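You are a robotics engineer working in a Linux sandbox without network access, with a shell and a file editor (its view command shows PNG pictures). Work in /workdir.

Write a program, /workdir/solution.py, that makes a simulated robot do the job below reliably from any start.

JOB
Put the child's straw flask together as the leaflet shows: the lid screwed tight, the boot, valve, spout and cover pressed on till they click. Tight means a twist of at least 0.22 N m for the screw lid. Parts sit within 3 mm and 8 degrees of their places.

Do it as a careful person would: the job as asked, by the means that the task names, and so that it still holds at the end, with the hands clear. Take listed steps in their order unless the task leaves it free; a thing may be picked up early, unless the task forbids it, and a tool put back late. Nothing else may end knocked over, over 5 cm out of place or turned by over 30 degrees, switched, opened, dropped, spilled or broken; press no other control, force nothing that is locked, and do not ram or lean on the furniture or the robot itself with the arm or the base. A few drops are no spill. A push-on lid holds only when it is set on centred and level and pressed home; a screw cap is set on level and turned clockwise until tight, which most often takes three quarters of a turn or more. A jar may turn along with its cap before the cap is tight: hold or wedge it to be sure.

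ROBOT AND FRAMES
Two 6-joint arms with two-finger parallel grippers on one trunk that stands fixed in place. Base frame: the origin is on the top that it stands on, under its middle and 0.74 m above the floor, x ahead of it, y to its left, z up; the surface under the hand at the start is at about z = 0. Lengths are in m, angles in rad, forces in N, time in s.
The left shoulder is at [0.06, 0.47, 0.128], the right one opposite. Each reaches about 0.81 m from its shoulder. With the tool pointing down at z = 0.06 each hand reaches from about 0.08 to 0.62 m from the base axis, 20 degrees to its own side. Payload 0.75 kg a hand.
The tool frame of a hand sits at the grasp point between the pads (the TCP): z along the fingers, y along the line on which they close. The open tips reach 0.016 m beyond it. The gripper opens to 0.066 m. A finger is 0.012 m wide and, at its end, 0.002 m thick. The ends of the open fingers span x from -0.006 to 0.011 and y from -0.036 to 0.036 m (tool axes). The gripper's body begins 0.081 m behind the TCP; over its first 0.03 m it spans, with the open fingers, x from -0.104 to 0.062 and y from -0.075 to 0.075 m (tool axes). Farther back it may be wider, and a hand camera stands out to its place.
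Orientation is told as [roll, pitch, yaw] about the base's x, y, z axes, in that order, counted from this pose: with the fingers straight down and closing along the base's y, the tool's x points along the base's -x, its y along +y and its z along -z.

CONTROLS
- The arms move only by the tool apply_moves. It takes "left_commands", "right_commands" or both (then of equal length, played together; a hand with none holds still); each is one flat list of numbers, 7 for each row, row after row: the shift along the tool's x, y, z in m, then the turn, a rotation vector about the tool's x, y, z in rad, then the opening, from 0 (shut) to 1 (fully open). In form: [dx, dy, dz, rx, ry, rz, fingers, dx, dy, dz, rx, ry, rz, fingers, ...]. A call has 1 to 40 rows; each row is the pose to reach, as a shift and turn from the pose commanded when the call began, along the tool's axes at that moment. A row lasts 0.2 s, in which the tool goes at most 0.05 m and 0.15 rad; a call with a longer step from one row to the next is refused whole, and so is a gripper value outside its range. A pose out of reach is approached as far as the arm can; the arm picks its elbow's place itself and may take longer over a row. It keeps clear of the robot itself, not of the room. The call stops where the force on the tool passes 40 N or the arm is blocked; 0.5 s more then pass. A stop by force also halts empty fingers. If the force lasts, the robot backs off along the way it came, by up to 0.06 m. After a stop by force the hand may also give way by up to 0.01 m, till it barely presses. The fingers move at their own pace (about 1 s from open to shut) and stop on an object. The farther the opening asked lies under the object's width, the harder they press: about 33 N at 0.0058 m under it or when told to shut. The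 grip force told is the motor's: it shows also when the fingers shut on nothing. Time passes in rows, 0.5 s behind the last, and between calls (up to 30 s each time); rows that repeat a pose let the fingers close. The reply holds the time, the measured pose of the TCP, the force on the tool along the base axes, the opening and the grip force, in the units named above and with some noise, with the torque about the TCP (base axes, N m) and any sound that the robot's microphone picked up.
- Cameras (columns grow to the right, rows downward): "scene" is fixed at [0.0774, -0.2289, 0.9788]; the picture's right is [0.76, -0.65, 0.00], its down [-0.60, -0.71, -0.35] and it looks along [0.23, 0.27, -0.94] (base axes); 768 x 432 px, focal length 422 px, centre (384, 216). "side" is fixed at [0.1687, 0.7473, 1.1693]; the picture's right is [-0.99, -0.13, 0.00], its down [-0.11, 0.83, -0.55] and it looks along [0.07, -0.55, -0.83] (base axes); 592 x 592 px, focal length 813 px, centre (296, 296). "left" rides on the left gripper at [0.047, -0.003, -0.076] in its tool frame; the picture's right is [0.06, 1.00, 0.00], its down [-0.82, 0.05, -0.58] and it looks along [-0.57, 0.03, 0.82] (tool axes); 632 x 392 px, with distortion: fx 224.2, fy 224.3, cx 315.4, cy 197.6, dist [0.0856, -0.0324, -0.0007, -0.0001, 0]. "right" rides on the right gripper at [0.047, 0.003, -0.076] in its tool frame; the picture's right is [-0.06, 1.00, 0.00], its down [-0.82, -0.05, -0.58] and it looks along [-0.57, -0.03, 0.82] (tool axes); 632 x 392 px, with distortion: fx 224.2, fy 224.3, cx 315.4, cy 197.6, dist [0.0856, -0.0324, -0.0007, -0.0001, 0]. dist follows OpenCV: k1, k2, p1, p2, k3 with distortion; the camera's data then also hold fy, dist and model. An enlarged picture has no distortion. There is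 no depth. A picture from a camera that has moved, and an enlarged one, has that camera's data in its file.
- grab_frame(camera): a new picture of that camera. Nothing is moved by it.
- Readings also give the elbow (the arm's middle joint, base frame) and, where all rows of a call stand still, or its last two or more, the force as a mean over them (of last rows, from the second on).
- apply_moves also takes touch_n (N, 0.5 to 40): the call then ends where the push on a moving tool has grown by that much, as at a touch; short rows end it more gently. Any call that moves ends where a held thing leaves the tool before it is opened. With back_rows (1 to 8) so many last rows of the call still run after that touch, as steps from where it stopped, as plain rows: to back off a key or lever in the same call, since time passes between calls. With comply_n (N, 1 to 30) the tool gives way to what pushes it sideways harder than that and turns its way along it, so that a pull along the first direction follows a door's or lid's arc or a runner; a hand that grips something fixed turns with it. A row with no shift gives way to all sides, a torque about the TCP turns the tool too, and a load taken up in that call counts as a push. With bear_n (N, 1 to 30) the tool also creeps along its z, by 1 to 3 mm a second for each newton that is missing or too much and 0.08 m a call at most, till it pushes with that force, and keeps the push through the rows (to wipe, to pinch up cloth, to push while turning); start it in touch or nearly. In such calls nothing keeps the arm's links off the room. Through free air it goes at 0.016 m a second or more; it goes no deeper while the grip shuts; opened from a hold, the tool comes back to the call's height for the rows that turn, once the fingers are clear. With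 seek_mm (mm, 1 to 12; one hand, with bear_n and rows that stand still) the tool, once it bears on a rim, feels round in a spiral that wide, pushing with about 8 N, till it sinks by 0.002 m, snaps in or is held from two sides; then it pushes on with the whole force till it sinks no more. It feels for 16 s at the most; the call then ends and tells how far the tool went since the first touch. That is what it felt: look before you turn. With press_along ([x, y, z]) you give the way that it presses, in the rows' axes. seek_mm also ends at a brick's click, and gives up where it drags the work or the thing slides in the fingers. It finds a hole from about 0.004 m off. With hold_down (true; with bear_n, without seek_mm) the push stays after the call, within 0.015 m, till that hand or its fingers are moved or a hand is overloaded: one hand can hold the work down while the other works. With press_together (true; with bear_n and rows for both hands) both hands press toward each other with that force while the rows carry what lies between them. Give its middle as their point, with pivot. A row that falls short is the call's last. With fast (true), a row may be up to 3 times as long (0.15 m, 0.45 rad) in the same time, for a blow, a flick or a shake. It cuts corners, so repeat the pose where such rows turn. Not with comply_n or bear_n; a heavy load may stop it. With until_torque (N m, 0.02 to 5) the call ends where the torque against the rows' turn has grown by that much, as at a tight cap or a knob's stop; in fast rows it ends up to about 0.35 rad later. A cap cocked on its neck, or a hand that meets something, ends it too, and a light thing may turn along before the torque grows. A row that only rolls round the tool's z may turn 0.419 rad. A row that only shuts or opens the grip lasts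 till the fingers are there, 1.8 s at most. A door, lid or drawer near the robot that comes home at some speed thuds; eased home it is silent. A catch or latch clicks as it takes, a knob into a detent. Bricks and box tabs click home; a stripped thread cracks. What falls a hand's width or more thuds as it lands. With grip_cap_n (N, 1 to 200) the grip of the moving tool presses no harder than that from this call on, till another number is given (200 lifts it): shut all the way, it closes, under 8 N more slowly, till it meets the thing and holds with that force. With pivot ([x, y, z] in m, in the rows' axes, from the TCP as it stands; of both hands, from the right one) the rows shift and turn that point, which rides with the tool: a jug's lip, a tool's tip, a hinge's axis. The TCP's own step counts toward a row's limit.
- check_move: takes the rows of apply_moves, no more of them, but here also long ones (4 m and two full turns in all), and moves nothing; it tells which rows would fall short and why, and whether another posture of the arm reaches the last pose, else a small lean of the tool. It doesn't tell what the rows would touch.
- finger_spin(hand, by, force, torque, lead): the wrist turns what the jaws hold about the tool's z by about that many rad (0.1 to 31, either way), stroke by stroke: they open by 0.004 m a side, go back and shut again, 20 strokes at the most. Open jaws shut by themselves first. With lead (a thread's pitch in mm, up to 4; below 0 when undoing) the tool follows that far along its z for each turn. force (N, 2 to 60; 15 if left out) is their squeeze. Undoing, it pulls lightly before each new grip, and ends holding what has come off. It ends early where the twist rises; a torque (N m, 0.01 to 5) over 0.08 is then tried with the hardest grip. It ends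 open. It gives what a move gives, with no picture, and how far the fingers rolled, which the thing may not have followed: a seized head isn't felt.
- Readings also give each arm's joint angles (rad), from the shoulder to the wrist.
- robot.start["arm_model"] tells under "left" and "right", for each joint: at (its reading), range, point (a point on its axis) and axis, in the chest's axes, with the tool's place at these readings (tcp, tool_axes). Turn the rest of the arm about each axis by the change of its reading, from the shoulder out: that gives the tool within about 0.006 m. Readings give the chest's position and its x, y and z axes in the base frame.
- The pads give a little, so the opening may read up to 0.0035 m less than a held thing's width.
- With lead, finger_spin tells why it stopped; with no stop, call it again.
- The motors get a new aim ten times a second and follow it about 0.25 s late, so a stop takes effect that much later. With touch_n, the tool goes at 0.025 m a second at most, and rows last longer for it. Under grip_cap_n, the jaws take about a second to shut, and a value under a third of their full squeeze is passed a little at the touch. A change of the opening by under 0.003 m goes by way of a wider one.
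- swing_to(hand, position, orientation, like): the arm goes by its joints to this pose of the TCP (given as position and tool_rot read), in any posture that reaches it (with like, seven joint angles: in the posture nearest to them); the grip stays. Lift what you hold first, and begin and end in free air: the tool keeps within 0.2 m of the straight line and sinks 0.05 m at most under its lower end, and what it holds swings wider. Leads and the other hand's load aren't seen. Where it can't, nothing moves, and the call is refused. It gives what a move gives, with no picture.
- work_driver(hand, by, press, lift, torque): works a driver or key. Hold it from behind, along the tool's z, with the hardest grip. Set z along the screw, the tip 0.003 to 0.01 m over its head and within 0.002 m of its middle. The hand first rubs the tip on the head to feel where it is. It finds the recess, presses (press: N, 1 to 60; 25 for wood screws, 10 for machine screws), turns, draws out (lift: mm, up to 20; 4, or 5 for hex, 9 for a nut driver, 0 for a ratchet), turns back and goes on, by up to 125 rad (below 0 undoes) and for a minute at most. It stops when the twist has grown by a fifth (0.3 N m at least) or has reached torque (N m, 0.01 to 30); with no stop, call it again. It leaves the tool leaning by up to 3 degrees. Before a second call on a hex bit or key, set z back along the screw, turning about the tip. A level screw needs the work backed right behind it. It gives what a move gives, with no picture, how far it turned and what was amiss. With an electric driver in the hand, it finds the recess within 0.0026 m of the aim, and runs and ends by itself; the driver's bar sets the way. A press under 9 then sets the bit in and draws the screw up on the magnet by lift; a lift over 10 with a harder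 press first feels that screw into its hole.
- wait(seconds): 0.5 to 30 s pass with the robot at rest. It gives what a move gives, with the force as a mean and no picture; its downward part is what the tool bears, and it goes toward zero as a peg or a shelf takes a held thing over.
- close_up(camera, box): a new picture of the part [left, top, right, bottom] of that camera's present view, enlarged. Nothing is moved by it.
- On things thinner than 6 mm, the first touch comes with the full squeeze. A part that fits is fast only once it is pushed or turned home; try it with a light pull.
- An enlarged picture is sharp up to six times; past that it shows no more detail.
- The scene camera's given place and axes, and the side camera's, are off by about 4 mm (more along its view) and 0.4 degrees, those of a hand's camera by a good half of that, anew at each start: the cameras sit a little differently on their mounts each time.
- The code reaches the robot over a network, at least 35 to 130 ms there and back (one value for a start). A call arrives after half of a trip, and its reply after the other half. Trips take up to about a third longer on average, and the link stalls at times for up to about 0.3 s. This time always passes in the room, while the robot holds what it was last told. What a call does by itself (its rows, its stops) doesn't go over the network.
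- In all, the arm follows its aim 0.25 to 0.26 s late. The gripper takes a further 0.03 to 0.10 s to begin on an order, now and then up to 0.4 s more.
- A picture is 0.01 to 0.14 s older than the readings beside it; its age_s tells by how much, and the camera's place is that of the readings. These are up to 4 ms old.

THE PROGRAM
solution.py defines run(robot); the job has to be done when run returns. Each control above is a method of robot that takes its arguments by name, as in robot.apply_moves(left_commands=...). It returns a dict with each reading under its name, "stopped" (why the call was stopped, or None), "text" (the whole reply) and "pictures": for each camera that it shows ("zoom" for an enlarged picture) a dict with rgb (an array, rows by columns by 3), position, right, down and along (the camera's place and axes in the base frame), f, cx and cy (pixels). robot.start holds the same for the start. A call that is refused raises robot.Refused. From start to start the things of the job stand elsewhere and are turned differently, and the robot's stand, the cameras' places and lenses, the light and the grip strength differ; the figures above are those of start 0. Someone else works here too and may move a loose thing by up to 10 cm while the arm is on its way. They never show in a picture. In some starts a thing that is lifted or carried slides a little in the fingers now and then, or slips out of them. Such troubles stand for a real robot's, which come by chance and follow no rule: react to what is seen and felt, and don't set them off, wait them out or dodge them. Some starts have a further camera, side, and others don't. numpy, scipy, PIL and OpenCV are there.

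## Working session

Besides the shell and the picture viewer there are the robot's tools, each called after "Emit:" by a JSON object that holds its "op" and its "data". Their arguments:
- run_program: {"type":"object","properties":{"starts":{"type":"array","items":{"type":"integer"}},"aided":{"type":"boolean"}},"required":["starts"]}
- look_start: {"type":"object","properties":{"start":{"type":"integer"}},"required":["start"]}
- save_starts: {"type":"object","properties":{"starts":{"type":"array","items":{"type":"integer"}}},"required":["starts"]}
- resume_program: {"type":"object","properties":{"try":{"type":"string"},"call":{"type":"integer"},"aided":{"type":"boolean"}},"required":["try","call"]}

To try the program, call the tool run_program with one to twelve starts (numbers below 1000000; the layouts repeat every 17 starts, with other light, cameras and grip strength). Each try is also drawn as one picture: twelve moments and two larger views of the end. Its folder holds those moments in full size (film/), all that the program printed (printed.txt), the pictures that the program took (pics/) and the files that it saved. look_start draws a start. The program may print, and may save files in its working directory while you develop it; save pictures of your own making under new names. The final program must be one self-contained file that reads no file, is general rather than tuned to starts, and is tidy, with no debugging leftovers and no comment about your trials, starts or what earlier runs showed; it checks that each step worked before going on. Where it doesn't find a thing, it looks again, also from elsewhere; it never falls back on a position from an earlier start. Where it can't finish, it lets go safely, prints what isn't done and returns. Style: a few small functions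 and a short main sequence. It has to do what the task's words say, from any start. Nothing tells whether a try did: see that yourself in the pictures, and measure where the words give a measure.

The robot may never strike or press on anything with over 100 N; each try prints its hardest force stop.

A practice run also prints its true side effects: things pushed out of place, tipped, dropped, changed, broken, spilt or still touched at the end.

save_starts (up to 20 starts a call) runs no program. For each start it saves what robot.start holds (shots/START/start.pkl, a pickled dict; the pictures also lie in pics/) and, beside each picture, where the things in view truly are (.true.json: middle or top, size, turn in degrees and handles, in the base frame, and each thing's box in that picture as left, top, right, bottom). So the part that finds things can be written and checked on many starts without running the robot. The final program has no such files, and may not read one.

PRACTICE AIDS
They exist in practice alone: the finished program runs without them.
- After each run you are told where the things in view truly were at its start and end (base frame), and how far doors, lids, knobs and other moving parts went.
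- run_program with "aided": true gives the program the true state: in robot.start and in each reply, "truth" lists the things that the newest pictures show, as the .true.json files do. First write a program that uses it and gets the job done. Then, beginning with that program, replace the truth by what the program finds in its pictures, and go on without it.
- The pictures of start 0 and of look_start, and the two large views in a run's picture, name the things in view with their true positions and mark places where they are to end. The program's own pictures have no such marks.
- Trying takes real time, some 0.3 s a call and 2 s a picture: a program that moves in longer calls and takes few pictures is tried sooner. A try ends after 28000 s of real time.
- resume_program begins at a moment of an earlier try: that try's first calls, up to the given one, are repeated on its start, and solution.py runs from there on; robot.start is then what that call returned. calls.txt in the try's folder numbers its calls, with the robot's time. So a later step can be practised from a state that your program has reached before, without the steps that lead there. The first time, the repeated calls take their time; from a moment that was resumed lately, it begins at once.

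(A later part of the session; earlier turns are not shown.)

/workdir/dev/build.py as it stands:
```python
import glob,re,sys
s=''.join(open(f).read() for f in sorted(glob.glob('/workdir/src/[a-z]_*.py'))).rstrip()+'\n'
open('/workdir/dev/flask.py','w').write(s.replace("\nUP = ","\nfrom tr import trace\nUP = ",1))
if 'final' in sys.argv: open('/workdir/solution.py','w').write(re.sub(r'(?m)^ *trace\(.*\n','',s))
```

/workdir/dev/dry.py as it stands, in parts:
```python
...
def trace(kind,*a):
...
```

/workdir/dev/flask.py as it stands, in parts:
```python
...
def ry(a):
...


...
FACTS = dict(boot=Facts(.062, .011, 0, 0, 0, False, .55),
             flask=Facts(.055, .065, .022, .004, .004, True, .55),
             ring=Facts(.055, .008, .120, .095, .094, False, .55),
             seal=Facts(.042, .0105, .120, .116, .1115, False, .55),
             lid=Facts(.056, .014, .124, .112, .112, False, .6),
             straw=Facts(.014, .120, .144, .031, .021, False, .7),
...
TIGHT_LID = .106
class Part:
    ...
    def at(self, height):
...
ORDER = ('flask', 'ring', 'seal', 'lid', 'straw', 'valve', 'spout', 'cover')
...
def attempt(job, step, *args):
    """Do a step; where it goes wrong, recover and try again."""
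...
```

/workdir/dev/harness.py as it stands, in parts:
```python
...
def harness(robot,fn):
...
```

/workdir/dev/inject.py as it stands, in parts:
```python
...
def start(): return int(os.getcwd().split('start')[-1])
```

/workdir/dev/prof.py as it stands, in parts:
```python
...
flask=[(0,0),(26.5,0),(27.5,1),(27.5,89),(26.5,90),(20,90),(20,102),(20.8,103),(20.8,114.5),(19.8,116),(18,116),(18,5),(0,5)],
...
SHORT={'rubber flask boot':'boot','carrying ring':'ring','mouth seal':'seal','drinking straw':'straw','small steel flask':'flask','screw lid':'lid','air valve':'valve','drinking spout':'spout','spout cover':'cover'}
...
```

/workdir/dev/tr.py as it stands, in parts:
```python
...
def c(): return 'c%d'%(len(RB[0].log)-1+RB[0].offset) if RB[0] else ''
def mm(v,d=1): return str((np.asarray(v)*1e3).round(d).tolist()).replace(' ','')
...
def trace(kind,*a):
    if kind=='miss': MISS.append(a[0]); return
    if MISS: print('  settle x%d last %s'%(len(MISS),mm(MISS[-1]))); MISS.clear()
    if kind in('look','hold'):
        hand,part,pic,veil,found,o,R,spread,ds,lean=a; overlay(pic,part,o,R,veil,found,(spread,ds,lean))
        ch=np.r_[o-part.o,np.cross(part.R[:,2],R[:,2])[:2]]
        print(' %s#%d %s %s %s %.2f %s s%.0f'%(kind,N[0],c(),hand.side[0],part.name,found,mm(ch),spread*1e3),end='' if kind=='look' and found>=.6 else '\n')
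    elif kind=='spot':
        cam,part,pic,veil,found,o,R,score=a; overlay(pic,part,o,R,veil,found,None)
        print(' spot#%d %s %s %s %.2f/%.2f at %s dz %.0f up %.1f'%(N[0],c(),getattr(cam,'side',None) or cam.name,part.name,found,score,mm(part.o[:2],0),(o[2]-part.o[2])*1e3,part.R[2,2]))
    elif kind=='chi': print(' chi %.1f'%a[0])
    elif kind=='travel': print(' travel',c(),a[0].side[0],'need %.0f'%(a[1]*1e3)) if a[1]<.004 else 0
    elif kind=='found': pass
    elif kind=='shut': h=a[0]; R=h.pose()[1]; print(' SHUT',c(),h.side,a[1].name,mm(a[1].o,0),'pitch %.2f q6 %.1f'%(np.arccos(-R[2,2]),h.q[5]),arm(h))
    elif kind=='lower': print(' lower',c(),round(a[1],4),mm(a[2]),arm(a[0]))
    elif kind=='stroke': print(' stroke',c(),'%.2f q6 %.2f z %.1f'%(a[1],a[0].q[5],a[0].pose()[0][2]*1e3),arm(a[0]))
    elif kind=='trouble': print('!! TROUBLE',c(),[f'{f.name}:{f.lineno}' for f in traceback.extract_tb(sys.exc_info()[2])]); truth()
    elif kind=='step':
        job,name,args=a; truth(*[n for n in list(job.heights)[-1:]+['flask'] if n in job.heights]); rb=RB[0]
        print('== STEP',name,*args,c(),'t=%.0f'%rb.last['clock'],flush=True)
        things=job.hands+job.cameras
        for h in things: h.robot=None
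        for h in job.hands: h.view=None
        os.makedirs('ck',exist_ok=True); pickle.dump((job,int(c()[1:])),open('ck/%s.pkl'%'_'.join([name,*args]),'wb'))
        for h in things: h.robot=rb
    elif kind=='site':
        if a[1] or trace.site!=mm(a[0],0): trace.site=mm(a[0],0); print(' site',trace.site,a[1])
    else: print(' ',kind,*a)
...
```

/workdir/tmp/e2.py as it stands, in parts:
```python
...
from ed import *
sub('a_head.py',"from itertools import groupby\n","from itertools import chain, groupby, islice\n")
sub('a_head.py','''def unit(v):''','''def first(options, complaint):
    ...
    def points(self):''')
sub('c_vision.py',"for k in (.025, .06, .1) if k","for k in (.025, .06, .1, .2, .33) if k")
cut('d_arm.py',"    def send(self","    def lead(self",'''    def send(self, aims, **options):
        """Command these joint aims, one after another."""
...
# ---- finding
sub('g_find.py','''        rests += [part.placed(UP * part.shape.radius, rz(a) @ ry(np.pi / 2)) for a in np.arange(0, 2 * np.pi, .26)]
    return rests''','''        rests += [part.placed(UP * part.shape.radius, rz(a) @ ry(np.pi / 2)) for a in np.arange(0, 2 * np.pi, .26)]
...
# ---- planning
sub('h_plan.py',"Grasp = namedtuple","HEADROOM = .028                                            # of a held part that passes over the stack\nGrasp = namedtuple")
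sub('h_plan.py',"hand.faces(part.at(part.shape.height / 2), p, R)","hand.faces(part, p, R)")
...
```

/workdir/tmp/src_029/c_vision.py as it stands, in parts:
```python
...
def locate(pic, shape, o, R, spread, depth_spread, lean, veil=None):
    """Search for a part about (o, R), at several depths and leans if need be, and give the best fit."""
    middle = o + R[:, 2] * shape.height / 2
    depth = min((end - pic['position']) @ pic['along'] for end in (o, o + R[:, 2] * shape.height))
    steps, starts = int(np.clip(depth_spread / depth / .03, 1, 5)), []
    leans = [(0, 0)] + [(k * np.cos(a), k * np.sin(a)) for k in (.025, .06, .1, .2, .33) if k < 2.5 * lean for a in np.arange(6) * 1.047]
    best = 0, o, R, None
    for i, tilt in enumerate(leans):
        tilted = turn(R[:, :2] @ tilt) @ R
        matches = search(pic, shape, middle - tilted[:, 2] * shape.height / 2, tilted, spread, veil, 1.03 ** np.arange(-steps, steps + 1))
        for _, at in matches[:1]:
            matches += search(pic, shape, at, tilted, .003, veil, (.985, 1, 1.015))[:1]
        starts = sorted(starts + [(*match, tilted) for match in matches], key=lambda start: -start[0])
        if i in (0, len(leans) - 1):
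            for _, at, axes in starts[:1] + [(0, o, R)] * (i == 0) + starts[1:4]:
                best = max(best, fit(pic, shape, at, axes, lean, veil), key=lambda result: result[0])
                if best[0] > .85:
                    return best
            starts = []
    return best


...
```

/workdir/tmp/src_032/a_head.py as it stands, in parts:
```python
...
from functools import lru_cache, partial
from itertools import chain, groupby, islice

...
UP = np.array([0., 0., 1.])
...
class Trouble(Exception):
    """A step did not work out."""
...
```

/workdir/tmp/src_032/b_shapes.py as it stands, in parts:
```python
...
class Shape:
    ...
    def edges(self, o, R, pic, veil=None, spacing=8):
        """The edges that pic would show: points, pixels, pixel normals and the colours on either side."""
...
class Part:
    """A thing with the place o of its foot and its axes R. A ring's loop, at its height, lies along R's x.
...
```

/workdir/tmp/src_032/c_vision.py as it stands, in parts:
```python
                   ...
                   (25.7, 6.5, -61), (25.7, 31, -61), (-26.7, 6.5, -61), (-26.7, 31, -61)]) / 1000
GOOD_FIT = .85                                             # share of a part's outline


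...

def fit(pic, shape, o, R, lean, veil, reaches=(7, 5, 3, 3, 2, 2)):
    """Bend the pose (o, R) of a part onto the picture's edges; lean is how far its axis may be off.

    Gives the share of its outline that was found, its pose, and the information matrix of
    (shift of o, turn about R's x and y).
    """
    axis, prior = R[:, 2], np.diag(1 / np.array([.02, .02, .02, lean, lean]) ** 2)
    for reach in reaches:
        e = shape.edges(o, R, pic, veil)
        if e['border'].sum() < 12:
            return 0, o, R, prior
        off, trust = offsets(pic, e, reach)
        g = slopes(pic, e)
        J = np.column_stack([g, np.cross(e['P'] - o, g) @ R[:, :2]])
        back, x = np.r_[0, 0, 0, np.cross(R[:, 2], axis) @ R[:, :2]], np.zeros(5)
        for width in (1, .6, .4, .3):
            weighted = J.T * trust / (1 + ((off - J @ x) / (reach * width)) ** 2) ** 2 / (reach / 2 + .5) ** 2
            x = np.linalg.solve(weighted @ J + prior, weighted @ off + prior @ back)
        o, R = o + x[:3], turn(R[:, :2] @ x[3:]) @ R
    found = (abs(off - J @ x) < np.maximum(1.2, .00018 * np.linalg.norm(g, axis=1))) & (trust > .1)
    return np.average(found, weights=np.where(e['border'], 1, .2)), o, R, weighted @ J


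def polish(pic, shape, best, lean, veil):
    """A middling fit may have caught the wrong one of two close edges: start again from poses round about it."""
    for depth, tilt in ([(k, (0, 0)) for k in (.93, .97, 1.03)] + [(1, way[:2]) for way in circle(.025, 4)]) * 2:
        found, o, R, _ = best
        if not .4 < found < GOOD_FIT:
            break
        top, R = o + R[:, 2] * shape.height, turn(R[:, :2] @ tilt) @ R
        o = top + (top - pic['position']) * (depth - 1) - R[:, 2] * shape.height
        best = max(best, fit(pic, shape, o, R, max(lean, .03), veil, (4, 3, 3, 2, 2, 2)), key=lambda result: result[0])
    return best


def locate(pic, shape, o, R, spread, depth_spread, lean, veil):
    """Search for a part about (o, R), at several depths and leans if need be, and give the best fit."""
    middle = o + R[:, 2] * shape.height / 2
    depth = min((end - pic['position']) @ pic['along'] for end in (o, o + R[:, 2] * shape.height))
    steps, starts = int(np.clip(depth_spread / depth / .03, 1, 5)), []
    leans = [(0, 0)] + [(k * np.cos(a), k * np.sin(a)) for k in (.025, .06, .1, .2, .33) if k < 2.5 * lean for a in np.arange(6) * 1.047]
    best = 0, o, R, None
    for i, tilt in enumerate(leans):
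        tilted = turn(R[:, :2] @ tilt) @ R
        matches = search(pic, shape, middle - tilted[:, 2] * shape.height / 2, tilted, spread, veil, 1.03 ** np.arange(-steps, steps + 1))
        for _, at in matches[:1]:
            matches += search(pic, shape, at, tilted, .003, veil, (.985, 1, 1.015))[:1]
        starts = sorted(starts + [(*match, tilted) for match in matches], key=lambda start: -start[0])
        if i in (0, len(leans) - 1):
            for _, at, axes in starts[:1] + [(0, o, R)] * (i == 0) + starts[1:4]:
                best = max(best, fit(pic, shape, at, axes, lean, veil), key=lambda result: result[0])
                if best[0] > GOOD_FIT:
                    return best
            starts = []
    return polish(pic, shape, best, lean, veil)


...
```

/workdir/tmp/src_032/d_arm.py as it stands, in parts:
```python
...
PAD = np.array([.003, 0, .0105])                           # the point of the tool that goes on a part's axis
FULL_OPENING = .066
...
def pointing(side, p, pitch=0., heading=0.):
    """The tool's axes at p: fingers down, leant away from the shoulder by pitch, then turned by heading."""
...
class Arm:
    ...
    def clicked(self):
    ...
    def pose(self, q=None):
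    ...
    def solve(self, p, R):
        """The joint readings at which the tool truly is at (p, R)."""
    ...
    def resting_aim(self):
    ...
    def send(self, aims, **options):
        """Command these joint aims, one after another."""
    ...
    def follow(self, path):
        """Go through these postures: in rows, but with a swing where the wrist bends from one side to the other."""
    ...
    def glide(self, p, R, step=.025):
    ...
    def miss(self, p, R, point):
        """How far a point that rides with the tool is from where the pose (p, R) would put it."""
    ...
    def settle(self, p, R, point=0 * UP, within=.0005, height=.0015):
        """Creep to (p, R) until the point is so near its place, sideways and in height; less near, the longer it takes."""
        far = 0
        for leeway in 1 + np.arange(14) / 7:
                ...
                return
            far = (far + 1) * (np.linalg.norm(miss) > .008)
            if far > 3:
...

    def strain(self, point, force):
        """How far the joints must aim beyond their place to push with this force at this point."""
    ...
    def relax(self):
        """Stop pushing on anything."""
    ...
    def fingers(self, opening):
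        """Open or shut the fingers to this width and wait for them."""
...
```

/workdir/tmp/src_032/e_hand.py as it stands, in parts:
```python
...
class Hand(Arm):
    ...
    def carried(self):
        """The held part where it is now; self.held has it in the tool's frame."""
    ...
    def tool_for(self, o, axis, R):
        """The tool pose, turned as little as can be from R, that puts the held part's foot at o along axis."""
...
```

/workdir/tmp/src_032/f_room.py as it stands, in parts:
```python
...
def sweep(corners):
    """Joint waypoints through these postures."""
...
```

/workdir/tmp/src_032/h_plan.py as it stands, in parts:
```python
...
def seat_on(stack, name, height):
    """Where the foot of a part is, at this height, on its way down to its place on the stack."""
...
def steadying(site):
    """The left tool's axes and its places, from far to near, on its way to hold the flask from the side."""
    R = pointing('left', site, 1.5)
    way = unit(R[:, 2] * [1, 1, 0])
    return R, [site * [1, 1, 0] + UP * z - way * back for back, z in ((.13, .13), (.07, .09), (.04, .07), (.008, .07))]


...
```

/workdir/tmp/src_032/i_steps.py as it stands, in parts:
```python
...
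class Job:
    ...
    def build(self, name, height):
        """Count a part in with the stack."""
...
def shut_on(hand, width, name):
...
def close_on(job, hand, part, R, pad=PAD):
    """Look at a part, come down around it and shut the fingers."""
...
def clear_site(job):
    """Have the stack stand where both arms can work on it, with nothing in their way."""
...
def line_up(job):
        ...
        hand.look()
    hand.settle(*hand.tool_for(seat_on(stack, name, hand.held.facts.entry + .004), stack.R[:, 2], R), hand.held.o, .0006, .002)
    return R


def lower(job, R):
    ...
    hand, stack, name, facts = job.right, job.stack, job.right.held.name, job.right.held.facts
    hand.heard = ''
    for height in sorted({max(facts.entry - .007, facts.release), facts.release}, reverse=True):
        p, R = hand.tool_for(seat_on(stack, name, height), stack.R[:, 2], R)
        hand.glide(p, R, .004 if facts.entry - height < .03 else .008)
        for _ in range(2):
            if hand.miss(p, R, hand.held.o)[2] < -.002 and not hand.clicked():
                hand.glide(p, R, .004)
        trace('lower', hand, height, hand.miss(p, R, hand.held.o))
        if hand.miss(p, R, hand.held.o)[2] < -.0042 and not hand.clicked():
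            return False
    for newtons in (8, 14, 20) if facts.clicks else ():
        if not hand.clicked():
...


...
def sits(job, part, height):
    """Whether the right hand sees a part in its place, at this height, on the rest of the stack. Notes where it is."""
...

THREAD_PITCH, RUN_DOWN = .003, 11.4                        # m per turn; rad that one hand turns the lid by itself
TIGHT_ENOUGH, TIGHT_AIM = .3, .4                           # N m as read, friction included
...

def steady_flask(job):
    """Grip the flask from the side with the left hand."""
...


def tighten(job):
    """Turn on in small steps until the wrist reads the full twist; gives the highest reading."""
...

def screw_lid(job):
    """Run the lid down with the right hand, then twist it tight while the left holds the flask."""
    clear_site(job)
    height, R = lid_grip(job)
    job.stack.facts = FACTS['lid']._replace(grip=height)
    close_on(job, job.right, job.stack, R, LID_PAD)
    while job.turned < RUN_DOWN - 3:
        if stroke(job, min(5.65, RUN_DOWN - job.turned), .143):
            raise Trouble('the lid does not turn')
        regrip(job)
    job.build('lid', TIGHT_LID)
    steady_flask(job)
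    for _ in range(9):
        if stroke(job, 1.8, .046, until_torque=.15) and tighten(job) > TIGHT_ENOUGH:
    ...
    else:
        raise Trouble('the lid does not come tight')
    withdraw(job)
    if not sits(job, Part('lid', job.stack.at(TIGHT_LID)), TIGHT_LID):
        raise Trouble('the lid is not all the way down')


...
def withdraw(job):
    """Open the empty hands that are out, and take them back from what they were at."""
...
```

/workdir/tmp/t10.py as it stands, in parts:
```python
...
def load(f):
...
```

View /workdir/tmp/a.png

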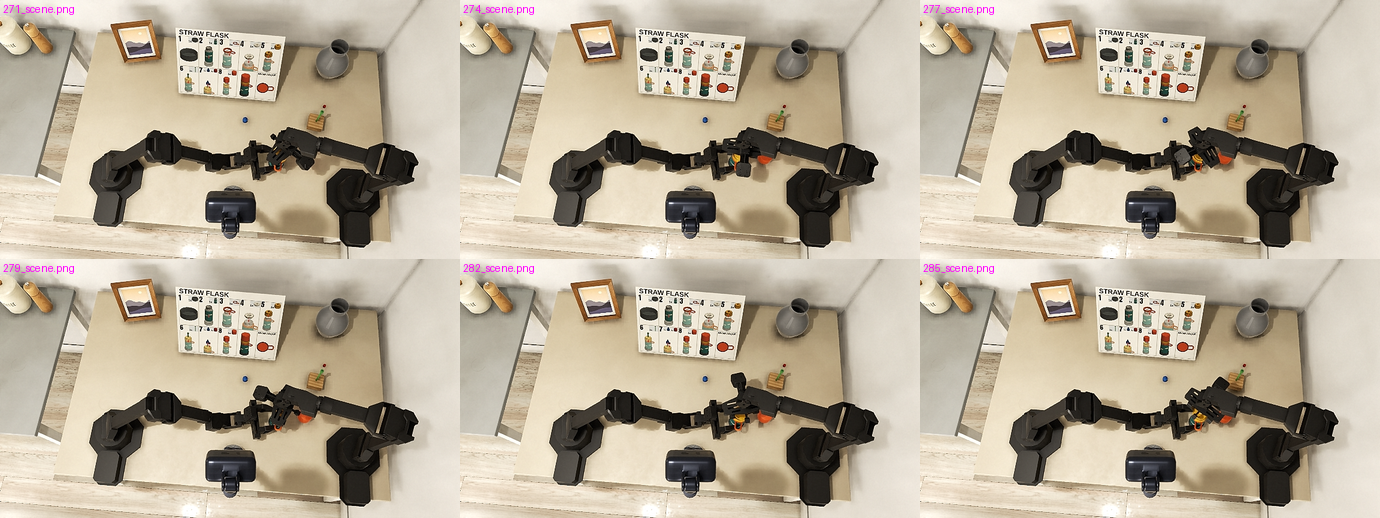

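```bash
cd /workdir; export OMP_NUM_THREADS=1 OPENBLAS_NUM_THREADS=1; cat > tmp/c1.py <<'E'
import sys; sys.path.insert(0,'/workdir/dev')
import flask as F, numpy as np
from scipy.spatial import cKDTree
def dense(xs,ys,zs):
    ax=[np.linspace(a,b,int(np.ceil((b-a)/4))+1)/1000 for a,b in (xs,ys,zs)]
    return np.stack(np.meshgrid(*ax),-1).reshape(-1,3)
lv=np.array([(-2,8,0,2,16),(-7,11,1,8,0),(-13,16,3,16,-20),(-20,22,4,35,-40),(-27,28,6,42,-60)],float)
FP=np.vstack([dense(v[:2],v[2:4],(v[4],v[4])) for a,b in zip(lv,lv[1:]) for v in np.linspace(a,b,6)])
BP=np.vstack([dense((-32,32),(-75,75),(-105,-81)),dense((35,65),(-14,14),(-90,-66)),dense((-105,-45),(-30,30),(-130,-81))])
def hp(op): f=FP+[0,op/2,0]; return np.vstack([f,f*[1,-1,1],BP])
def rz_(P): return np.column_stack([np.hypot(P[:,0],P[:,1]),P[:,2]])
for pitch,z,back in ((1.5,.07,.008),(1.57,.075,.011),(1.57,.073,.011),(1.54,.072,.011)):
    R=F.ry(np.pi-pitch); L=hp(.055)@R.T+[-back,0,z]; t=cKDTree(rz_(L)); out=[]
    for op,h in ((.055,.12),(.066,.12),(.066,.123),(.066,.13),(.064,.13)):
        Rr=F.ry(np.pi); out.append(t.query(rz_(hp(op)@Rr.T+F.UP*h-Rr@F.LID_PAD))[0].min())
    print(pitch,z,back,'lowest %.0f'%(L[:,2].min()*1e3),(np.array(out)*1e3).round(0))
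E
python3 tmp/c1.py; cat runs/03[0-2]*/out.txt runs/029*/out.txt | grep SHUT | sed 's/.*F\[\([^]]*\)\].*/\1/' | awk -F, '{print int($3/3)*3}' | sort -n | uniq -c; for p in straw valve spout cover lid ring seal flask; do echo $p; cat runs/032*/out.txt runs/029*/out.txt | awk -v p=$p '/STEP/{f=($4==p)} f&&/ lower /{print $3,$4}' | sed 's/\[.*,\(.*\)\]/\1/' | awk '$1<1{a[$1]=a[$1]" "$2} END{for(k in a)print "  ",k,a[k]}'; done
```

```text
1.5 0.07 0.008 lowest 10 [10.  5.  7.  9. 10.]
1.57 0.075 0.011 lowest 10 [20. 15. 16. 19. 20.]
1.57 0.073 0.011 lowest 8 [21. 16. 17. 20. 21.]
1.54 0.072 0.011 lowest 9 [17. 13. 14. 17. 18.]
    155 0
    107 3
    115 6
     26 9
      8 12
straw
   0.137  0.5 -3.4 -1.9 0.4 -0.1 -0.5 -0.1 1.5 -0.8 0.2 -0.2 1.7 -3.3 -0.2 1.7 1.2 0.5 1.0 -0.1 0.6 -0.4 2.1
   0.031  -1.8 -9.7 -1.1 -5.3 -1.4 -1.9 0.4 1.1 -0.2 -0.0 -0.2 0.7 -0.5 -2.1 -0.5 -1.2 0.2 -1.3 -1.2 0.3 0.3
valve
   0.138  0.1 0.1 -0.1 -0.0 -1.4 -0.1 0.3 -0.7 -2.6 -1.3 -0.0 -1.0 -1.9 0.5 -1.2 0.2 -1.8 -1.9 -2.5
spout
   0.146  -0.6 0.3 -1.0 1.0 -0.9 -0.9 1.0 -0.6 0.5 -0.2 0.1 -0.8 -0.1 -0.8 0.9 1.1 1.6 -1.6 0.1
   0.138  -0.8 -0.7 -1.4 -1.4 -1.0 -0.5 -0.0 -1.0 -0.7 -0.2 -0.3 -0.3 -0.4 -0.8 -0.7 -0.1 0.6 -0.3 0.4
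cover
   0.131  -0.4 -0.2 0.3 -0.4 -1.2 -0.0 -0.0 0.1 -0.4 -0.0 0.2 -0.1 -0.1 0.3 0.4 0.2 0.6 0.0 -0.5
   0.143  0.4 -0.9 1.6 1.2 0.5 -0.0 1.8 3.0 -0.2 -0.3 -0.9 0.1 0.3 -1.9 -1.5 -0.1 -1.3 1.5 0.4
lid
   0.112  -0.1 1.5 1.0 0.7 1.1 0.5 0.4 0.6 -0.1 0.6 0.3 1.2 0.6 0.8 1.4 0.0 -0.0 1.2 0.5 0.7 1.5
   0.117  3.3 -0.2 -0.6 -0.1 -0.6 -1.8 0.5 -1.3 -0.5 -1.6 -0.7 -0.4 0.5 -0.8 2.1 -1.1 -1.0 1.3 0.1 -0.3 0.1
ring
   0.113  0.3 2.8 -0.3 -1.9 -1.2 -0.5 -0.0 0.2 0.7 0.3 -0.6 -0.4 -1.1 0.4 0.9 0.4 0.5 0.6 1.6 -1.2 0.1
   0.095  -0.4 -0.5 1.1 0.6 0.6 1.1 -0.4 -0.0 0.8 0.9 -0.6 0.5 -0.8 0.7 0.0 1.3 -0.0 0.3 -0.7 -1.3 1.1
seal
   0.116  -2.1 0.7 -1.9 -0.9 0.5 0.1 -1.9 0.1 -0.1 -0.6 -1.7 -0.2 0.6 -1.7 -1.8 -1.4 -1.6 -1.3 -0.8 -0.6 -1.4
flask
   0.015  0.0 0.6 0.5 0.4 0.2 0.2 0.4 3.6 0.4 -0.6 1.0 -2.9 0.2 0.9 1.3 -0.5 2.4 -1.7 0.1 -1.4 -0.0 -0.1
   0.004  -1.7 -1.5 -1.8 -1.7 -1.0 -1.8 -1.0 -1.5 -1.5 -1.2 -1.1 4.2 -2.1 -1.0 -1.3 -1.3 -1.2 -0.8 -1.4 -1.4 -0.9 -1.4
```

```bash
cd /workdir; cp -r src tmp/src_033; cat > tmp/e34.py <<'E'
import sys; sys.path.insert(0,'/workdir/tmp'); from ed import *
# vision
sub('c_vision.py',"def fit(pic, shape, o, R, lean, veil, reaches=(7, 5, 3, 3, 2, 2)):","def fit(pic, shape, o, R, lean, veil, reaches):")
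sub('c_vision.py',"    for reach in reaches:\n        e = shape.edges(o, R, pic, veil)","    for reach in (*reaches, 3, 3, 2, 2):\n        e = shape.edges(o, R, pic, veil)")
sub('c_vision.py',"lean is how far its axis may be off.\n","lean is how far its axis may be off,\n    reaches how many pixels away an edge is sought in the first rounds.\n")
sub('c_vision.py',"GOOD_FIT = .85                                             # share of a part's outline\n","")
sub('c_vision.py',"def polish(pic, shape","def good_fit(shape):\n    \"\"\"The share of its outline at which a fit needs no bettering; a thin part's ends are a small share of it.\"\"\"\n    return .95 if shape.radius < .015 else .85\n\n\ndef polish(pic, shape")
sub('c_vision.py',"if not .4 < found < GOOD_FIT:","if not .4 < found < good_fit(shape):")
sub('c_vision.py',"veil, (4, 3, 3, 2, 2, 2))","veil, (4,))")
sub('c_vision.py',"""            for _, at, axes in starts[:1] + [(0, o, R)] * (i == 0) + starts[1:4]:
                best = max(best, fit(pic, shape, at, axes, lean, veil), key=lambda result: result[0])
                if best[0] > GOOD_FIT:""","""            for (_, at, axes), reaches in product(starts[:1] + [(0, o, R)] * (i == 0) + starts[1:4], ((7, 5), (14, 14, 10, 7, 5))):
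                best = max(best, fit(pic, shape, at, axes, lean, veil, reaches), key=lambda result: result[0])
                if best[0] > good_fit(shape):""")
sub('a_head.py',"chain, groupby, islice","chain, groupby, islice, product")
sub('g_find.py',"best[0] > GOOD_FIT","best[0] > .85")
# arm
sub('d_arm.py',"""            far = (far + 1)""","""            if miss[2] < -.001 and self.force[2] > 20:      # it has come down on something
                return self.relax()
            far = (far + 1)""")
# left grip
sub('h_plan.py',"pointing('left', site, 1.5)","pointing('left', site, np.pi / 2)")
sub('h_plan.py',"((.13, .13), (.07, .09), (.04, .07), (.008, .07))","((.13, .13), (.07, .09), (.04, .075), (.011, .075))")
# lowering
cut('i_steps.py',"    hand.heard = ''\n    for height in sorted","    for newtons in (8, 14, 20)","""    hand.heard = ''
    for height in sorted({max(facts.entry - depth, facts.release) for depth in (.007, .014, 1)}, reverse=True):
        p, R = hand.tool_for(seat_on(stack, name, height), stack.R[:, 2], R)
        hand.glide(p, R, .004 if facts.entry - height < .03 else .008)
        for _ in range(2):
            if hand.miss(p, R, hand.held.o)[2] < -.002 and not hand.clicked():
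                hand.glide(p, R, .004)
        trace('lower', hand, height, hand.miss(p, R, hand.held.o))
        if hand.miss(p, R, hand.held.o)[2] < (-.003 if height > facts.release else -.0042) and not hand.clicked():
            return False
""")
sub('i_steps.py',"hand.held.o, .0006, .002)\n    return R","hand.held.o, .0006, .002)\n    trace('aim', job)\n    return R")
# screwing
cut('i_steps.py',"THREAD_PITCH, RUN_DOWN =","def steady_flask",'''THREAD_PITCH, RUN_DOWN, STROKE = .003, 11.3, 5.65           # m per turn; rad before the lid can come tight; rad at a time
TIGHT_ENOUGH, TIGHT_AIM = .3, .4                           # N m as read, friction included
LID_PAD = PAD * [.3, 1, 1]


def wound_back(job):
    """The right tool's axes over the stack, with the wrist wound right back."""
    return pointing('right', job.stack.o, 0, STROKE / 2)


def stroke(job):
    """Turn the lid clockwise with a light push, following its thread; slowly near the end. True if it got stiff."""
    hand = job.right
    by, step = (min(STROKE, RUN_DOWN - job.turned), .143) if job.turned < RUN_DOWN - 1 else (3.6, .046)
    (p, R), start, n = hand.pose(), hand.q, int(by / step) + 1
    rest = hand.resting_aim() + hand.strain(p, -UP * 9)
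    way = hand.solve(p - UP * THREAD_PITCH * by / (2 * np.pi), R) - start + [0, 0, 0, 0, 0, by]
    hand.send([rest + way * k / n for k in range(1, n + 1)], until_torque=.15)
    job.turned += hand.q[5] - start[5]
    job.build('lid', max(TIGHT_LID, FACTS['lid'].seat - THREAD_PITCH * job.turned / (2 * np.pi)))
    trace('stroke', hand, job.turned)
    if hand.stopped and 'torque' not in hand.stopped:
        raise Trouble(f'the lid does not turn: {hand.stopped}')
    return bool(hand.stopped)


def regrip(job):
    """Let go of the lid, wind the wrist back and grip again."""
    hand, R = job.right, wound_back(job)
    p = job.stack.at(job.heights['lid'] + FACTS['lid'].grip) - R @ LID_PAD
    hand.relax()
    hand.fingers(FULL_OPENING)
    hand.follow(sweep([hand.q, hand.solve(p + UP * .005, hand.pose()[1]), hand.solve(p + UP * .005, R)]))
    hand.settle(p, R, LID_PAD, .001, .002)
    shut_on(hand, FACTS['lid'].width, 'lid')


''')
cut('i_steps.py',"def screw_lid(job):","    else:\n        raise Trouble('the lid does not come tight')",'''def screw_lid(job):
    """Screw the lid down and twist it tight with the right hand, while the left holds the flask."""
    clear_site(job)
    job.stack.facts = FACTS['lid']._replace(grip=job.heights['lid'] + FACTS['lid'].grip)
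    close_on(job, job.right, job.stack, wound_back(job), LID_PAD)
    steady_flask(job)
    for _ in range(8):
        if stroke(job) and tighten(job) > TIGHT_ENOUGH:
            break
        regrip(job)
''')
sub('i_steps.py',"""    withdraw(job)
    if not sits(job, Part('lid'""","""    job.build('lid', TIGHT_LID)
    withdraw(job)
    if not sits(job, Part('lid'""")
E
python3 tmp/e34.py; grep -n "GOOD_FIT" src/*.py dev/*.py | grep -v "^dev/flask"; cat dev/prof.py | grep -n -A14 "def true_base"; python3 - <<'E'
import json
print(json.dumps(json.load(open('/workdir/shots/1/pics/000_scene.true.json' if __import__('os').path.exists('/workdir/shots/1/pics/000_scene.true.json') else __import__('glob').glob('/workdir/shots/*/**/*.true.json',recursive=True)[0])))[:1500])
E
cat dev/full.py; cat dev/harness.py
```

```text
15:def true_base(t):
16-    o=np.array(t['centre'],float); o[2]=t['foot_top_z'][0]
17-    if t['name']=='carrying ring': y=np.radians(t['yaw']); o[:2]-=0.017*np.array([np.cos(y),np.sin(y)])
18-    return o
{"time_s": 0.0, "things": [{"name": "rubber flask boot", "centre": [0.207, 0.075, 0.011], "size": [0.062, 0.062, 0.022], "yaw": 77.0, "tilt": 0, "foot_top_z": [0.0, 0.022], "box": [394, 207, 426, 239]}, {"name": "carrying ring", "centre": [0.1, 0.248, 0.005], "size": [0.089, 0.055, 0.01], "yaw": 55.0, "tilt": 0, "foot_top_z": [0.0, 0.01], "box": [491, 234, 519, 277]}, {"name": "mouth seal", "centre": [0.368, 0.238, 0.006], "size": [0.042, 0.042, 0.012], "yaw": -77.0, "tilt": 0, "foot_top_z": [0.0, 0.012], "box": [389, 328, 411, 350]}, {"name": "drinking straw", "centre": [0.347, -0.321, 0.07], "size": [0.014, 0.014, 0.13], "yaw": 75.0, "tilt": 0, "foot_top_z": [0.005, 0.135], "box": [213, 94, 233, 116]}, {"name": "small steel flask", "centre": [0.239, 0.392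, 0.058], "size": [0.055, 0.055, 0.116], "yaw": -58.0, "tilt": 0, "foot_top_z": [0.0, 0.116], "box": [487, 344, 526, 380]}, {"name": "screw lid", "centre": [0.272, -0.083, 0.019], "size": [0.056, 0.056, 0.038], "yaw": -91.0, "tilt": 0, "foot_top_z": [0.0, 0.038], "box": [321, 169, 349, 198]}, {"name": "air valve", "centre": [0.43, -0.363, 0.006], "size": [0.012, 0.012, 0.012], "yaw": -74.0, "tilt": 0, "foot_top_z": [0.0, 0.012], "box": [186, 125, 194, 132]}, {"name": "drinking spout", "centre": [0.339, -0.027, 0.017], "size": [0.021, 0.021, 0.033], "yaw": -1.0, "tilt": 0, "foot_top_z": [0.0, 0.033], "box": [322, 220, 333, 232]}, {"name": "spout cover", "centre": [0.197, -0.279, 0.023], "size": [0.056, 0.056, 0.046], "yaw": 
import sys,os; sys.path.insert(0,'/workdir/dev')
from harness import harness
import flask
def run(robot): harness(robot,flask.run)
"""dev harness: logs every call, sends prints to out.txt"""
import sys,pickle,traceback,numpy as np,time
from base import Rec
import tr
np.set_printoptions(precision=2,suppress=True,linewidth=200)
def harness(robot,fn):
    rb=Rec(robot); rb.offset=0; tr.RB[0]=rb; so=sys.stdout; sys.stdout=open('out.txt','w',buffering=1); t=time.time()
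    try: fn(rb); tr.truth(); print('END %d calls %.0f s real %.0f cpu'%(len(rb.log),time.time()-t,time.process_time()))
    except Exception: traceback.print_exc(file=sys.stdout); print(traceback.format_exc()[-200:],file=so)
    finally: rb.save(); sys.stdout.close(); sys.stdout=so
```

```bash
cd /workdir; cat > tmp/e35.py <<'E'
import sys; sys.path.insert(0,'/workdir/tmp'); from ed import *
cut('i_steps.py',"    hand.heard = ''\n    for height in sorted","        p, R = hand.tool_for(seat_on(stack, name, height)","""    hand.heard = ''
    stages = ((.007, .0027), (.014, .0042)) if name == 'straw' else ((.007, .0042),)        # depth, and how far it may fall short
    for height, slack in [(facts.entry - depth, slack) for depth, slack in stages if facts.entry - depth > facts.release + .001] + [(facts.release, .0042)]:
""")
sub('i_steps.py',"< (-.003 if height > facts.release else -.0042) and","< -slack and")
E
python3 tmp/e35.py; python3 - <<'E'
s=open('/workdir/dev/tr.py').read()
s=s.replace("    elif kind=='found': pass\n","""    elif kind=='found': pass
    elif kind=='aim':
        job=a[0]; rb=RB[0]; h=job.right; part=h.carried(); st=job.stack; R=h.pose()[1]; ax=np.column_stack([R[:,0]*[1,1,0],R[:,1]*[1,1,0]]); ax/=np.linalg.norm(ax,axis=0)
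        if rb and 'truth' in rb.start and part.name=='straw':
            T={SHORT.get(t['name'],t['name']):t for t in rb.grab_frame(camera='right')['truth']}
            if 'straw' in T and 'lid' in T:
                d=np.array(T['straw']['centre'])-T['lid']['centre']; e=part.at(.065)-st.at(.125)
                print('  AIM',c(),'centre true',mm(d@ax),'est',mm(e@ax),'dz true %.0f est %.1f'%(d[2]*1e3,e[2]*1e3),'tilt',T['straw']['tilt'],'tip est',mm((part.o-st.at(.148))@ax),'held',mm(h.held.at(.12)),h.held.R[:,2].round(3))
""")
open('/workdir/dev/tr.py','w').write(s)
E
python3 dev/build.py; sed -n '/^def lower/,/^def push_home/p' src/i_steps.py; grep -n "trace\|aim" dev/dry.py | head -20
```

```text
def lower(job, R):
    """Let the held part down into its place and press it home if it clicks. False if it hangs up on the way."""
    hand, stack, name, facts = job.right, job.stack, job.right.held.name, job.right.held.facts
    hand.heard = ''
    stages = ((.007, .0027), (.014, .0042)) if name == 'straw' else ((.007, .0042),)        # depth, and how far it may fall short
    for height, slack in [(facts.entry - depth, slack) for depth, slack in stages if facts.entry - depth > facts.release + .001] + [(facts.release, .0042)]:
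        p, R = hand.tool_for(seat_on(stack, name, height), stack.R[:, 2], R)
        hand.glide(p, R, .004 if facts.entry - height < .03 else .008)
        for _ in range(2):
            if hand.miss(p, R, hand.held.o)[2] < -.002 and not hand.clicked():
                hand.glide(p, R, .004)
        trace('lower', hand, height, hand.miss(p, R, hand.held.o))
        if hand.miss(p, R, hand.held.o)[2] < -slack and not hand.clicked():
            return False
    for newtons in (8, 14, 20) if facts.clicks else ():
        if not hand.clicked():
            hand.press(hand.carried().o, newtons)
            trace('lower', hand, newtons, hand.miss(p, R, hand.held.o))
    return True


def push_home(hand, part):
9:def trace(kind,*a):
15:        import traceback; EV.append('TROUBLE %s %s'%(sys.exc_info()[1],[f.name for f in traceback.extract_tb(sys.exc_info()[2])])); raise SystemExit
16:F.trace=trace; F.print=lambda *a:0
17:def send(s,aims,**o):
18:    for a in F.in_rows(s.side,s.aim,aims):
19:        (p,R),(p0,R0)=F.links(s.side,a)[-1],F.links(s.side,s.aim)[-1]
21:        s.aim=s.q=a
24:    ROWS[0]+=len(aims)
28:def swing(s,q): s.aim=s.q=q; EV.append('swing')
```

```bash
cd /workdir; export OMP_NUM_THREADS=1 OPENBLAS_NUM_THREADS=1; cat > tmp/e35.py <<'E'
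import sys; sys.path.insert(0,'/workdir/tmp'); from ed import *
cut('i_steps.py',"    hand.heard = ''\n    stages =","        p, R = hand.tool_for(seat_on(stack, name, height)","""    hand.heard, depths = '', (.007, .014, 1) if name == 'straw' else (.007, 1)
    for height in sorted({max(facts.entry - depth, facts.release) for depth in depths}, reverse=True):
        slack = .0027 if name == 'straw' and height > facts.release else .0042
""")
E
python3 tmp/e35.py; python3 dev/build.py; cat dev/dry.py | sed -n 1,80p
```

```text
"""dry run of planning: perfect robot, perfect sight"""
import sys,pickle,time,numpy as np; sys.path.insert(0,'/workdir/dev')
import flask as F, tr
from prof import SHORT
class Rb:
    Refused=KeyError
    def __init__(s): s.start=pickle.load(open('/workdir/shots/0/start.pkl','rb')); s.log=[]
import os; EV=[]; V=os.environ.get('V')
def trace(kind,*a):
    if kind=='shut': h=a[0]; EV.append('%s:%s%.1f'%(a[1].name[:3],h.side[0],np.arccos(-h.pose()[1][2,2]))+('@%.0f,%.0f'%tuple(a[1].o[:2]*100) if V else ''))
    if kind=='step': pass
    if kind=="travel" and a[1]<.002: EV.append("!%.0f"%(a[1]*1e3))
    if kind=='trouble':
        if 'no hand' in str(sys.exc_info()[1]) and JOB[0].room.care>.1: EV.append('RELAX'); return
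        import traceback; EV.append('TROUBLE %s %s'%(sys.exc_info()[1],[f.name for f in traceback.extract_tb(sys.exc_info()[2])])); raise SystemExit
F.trace=trace; F.print=lambda *a:0
def send(s,aims,**o):
    for a in F.in_rows(s.side,s.aim,aims):
        (p,R),(p0,R0)=F.links(s.side,a)[-1],F.links(s.side,s.aim)[-1]
        if np.linalg.norm(p-p0)>.05 or np.linalg.norm(F.angle(R@R0.T))>.15: EV.append('STEP')
        s.aim=s.q=a
    s.stopped='torque' if 'until_torque' in o else None; s.torque=np.ones(3); s.heard='snap'
    s.opening=s.grip*.066 if s.grip else s.width
    ROWS[0]+=len(aims)
ROWS=[0]
def watch(s,part): s.part=part; s.width=.055 if s.side=='left' and part.name=='stack' and 'lid' in JOB[0].heights else part.facts.width
JOB=[None]; MOVED=[None]
def swing(s,q): s.aim=s.q=q; EV.append('swing')
F.Arm.swing=swing; F.Arm.send=send; F.Arm.slack=lambda s,q:(np.zeros(6),np.zeros(6)); F.Arm.strain=lambda s,p,f:np.zeros(6)
F.Hand.veil=lambda *a:None; F.Hand.watch=watch; F.Hand.look=lambda s,*a,**k:True; F.Hand.measure=lambda s,part,*a,**k:part; F.Hand.seat_camera=lambda s:True
def dry(parts,seed=0,holder=None,was=None):
    rng=np.random.default_rng(seed); peg=np.roll(np.arange(180)==0,rng.integers(180))*1.
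    F.find_peg=lambda *a:peg
    def survey(job):
        if job.room.parts: return
        for n,(o,yaw) in parts.items():
            p=F.Part(n,o,F.rz(yaw) if np.ndim(yaw)==0 else yaw); job.upset=n==MOVED[0]; job.note(F.stacked({},p) if n=='boot' else p)
        job.upset=False
        if was is not None: job.room.ground.append(F.circle(F.SHAPES[MOVED[0]].radius+.028,12)+was)
        job.room.add(F.Part('holder',(parts['straw'][0] if holder is None else holder)*np.array([1,1,0]),shape=F.HOLDER),.028)
    F.survey=survey; EV.clear(); ROWS[0]=0
    J=F.Job
    def mk(rb): JOB[0]=J(rb); return JOB[0]
    F.Job=mk; t=time.time()
    try: F.run(Rb())
    except SystemExit: pass
    finally: F.Job=J
    return ' '.join(EV),JOB[0],time.time()-t
def layouts():
    from prof import true_base
    L=pickle.load(open('/workdir/tmp/layouts.pkl','rb'))
    return {k:{SHORT[n]:(true_base(t),np.radians(t['yaw'])) for n,t in T.items() if n in SHORT and SHORT[n] in F.SHAPES} for k,T in L.items()}
if __name__=='__main__':
    L=layouts()
    for k in [int(a) for a in sys.argv[1:]] or sorted(L):
        ev,job,t=dry(L[k],k); print(k,(job.stack.o[:2]*1e3).round(),'%.0fs %d rows'%(t,ROWS[0]),ev,flush=True)
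```

```bash
cd /workdir; export OMP_NUM_THREADS=1 OPENBLAS_NUM_THREADS=1; (python3 dev/dry.py > tmp/dry.txt 2>&1 &) ; cat > dev/res.sh <<'E'
#!/bin/bash
# usage: res.sh run first_step last_step [python prelude]
cat > /workdir/solution.py <<X
import sys,os; sys.path.insert(0,'/workdir/dev')
from harness import harness
import flask as F, tr, numpy as np
def go(rb):
    job=tr.load('/workdir/runs/$1/ck/$2.pkl'); tr.KEEP[0]=${KEEP:-.75}
    steps=[(F.get_ready,),(F.survey,),*((F.mount,n) for n in F.ORDER[:4]),(F.screw_lid,),(F.find_lid_peg,),*((F.mount,n) for n in F.ORDER[4:]),(F.finish,)]
    names=['_'.join([s[0].__name__,*s[1:]]) for s in steps]
    $4
    for s in steps[names.index('$2'):names.index('$3')+1]: F.attempt(job,*s)
def run(robot): harness(robot,go)
X
grep -a "STEP" /workdir/runs/$1/out.txt | tr '\n' ' '
E
chmod +x dev/res.sh; KEEP=1.1 dev/res.sh 032_start132 screw_lid mount_straw
```

```text
== STEP get_ready c1 t=0 == STEP survey c6 t=8 == STEP mount flask c23 t=8 == STEP mount ring c73 t=90 == STEP mount seal c120 t=184 == STEP mount lid c150 t=228 == STEP screw_lid c182 t=273 == STEP find_lid_peg c265 t=473 == STEP mount straw c270 t=478 == STEP finish c506 t=894 
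```

Emit:
{"op": "resume_program", "data": {"try": "runs/032_start132", "call": 182, "aided": true}}

```text
start 132: the program ran to its end; ended at 477 s after 93 calls; force stops 0; side effects: none; picture: runs/034_start132/film.png
truly, at the start (base frame, m): rubber flask boot middle [0.268, -0.088, 0.011], turned -101.0 degrees; carrying ring middle [0.274, 0.188, 0.005], turned -60.0 degrees; mouth seal middle [0.364, 0.064, 0.006], turned -42.0 degrees; drinking straw middle [0.267, -0.458, 0.07], turned 126.0 degrees; small steel flask middle [0.055, 0.112, 0.058], turned 107.0 degrees; screw lid middle [0.24, 0.034, 0.019], turned -134.0 degrees; air valve middle [0.096, -0.1, 0.006], turned 22.0 degrees; drinking spout middle [0.381, -0.206, 0.017], turned 27.0 degrees; spout cover middle [0.217, -0.244, 0.023], turned -7.0 degrees; straw flask leaflet middle [0.517, -0.071, 0.133], turned -91.0 degrees; photo frame middle [0.583, 0.311, 0.104], turned -78.0 degrees; straw holder middle [0.267, -0.458, 0.018], turned -48.0 degrees
truly, at the end (base frame, m): rubber flask boot middle [0.232, -0.138, 0.011], turned -101.0 degrees; carrying ring middle [0.246, -0.129, 0.099], turned 31.0 degrees; mouth seal middle [0.232, -0.138, 0.118], turned -48.0 degrees; drinking straw middle [0.232, -0.138, 0.086], turned 156.0 degrees; small steel flask middle [0.232, -0.138, 0.062], turned 27.0 degrees; screw lid middle [0.232, -0.138, 0.125], turned -151.0 degrees; air valve middle [0.096, -0.1, 0.006], turned 22.0 degrees; drinking spout middle [0.381, -0.206, 0.017], turned 27.0 degrees; spout cover middle [0.217, -0.244, 0.023], turned -7.0 degrees; straw holder middle [0.267, -0.457, 0.018], turned -48.0 degrees; straw flask leaflet middle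 [0.517, -0.071, 0.133], turned -91.0 degrees; photo frame middle [0.583, 0.311, 0.104], turned -78.0 degrees
```

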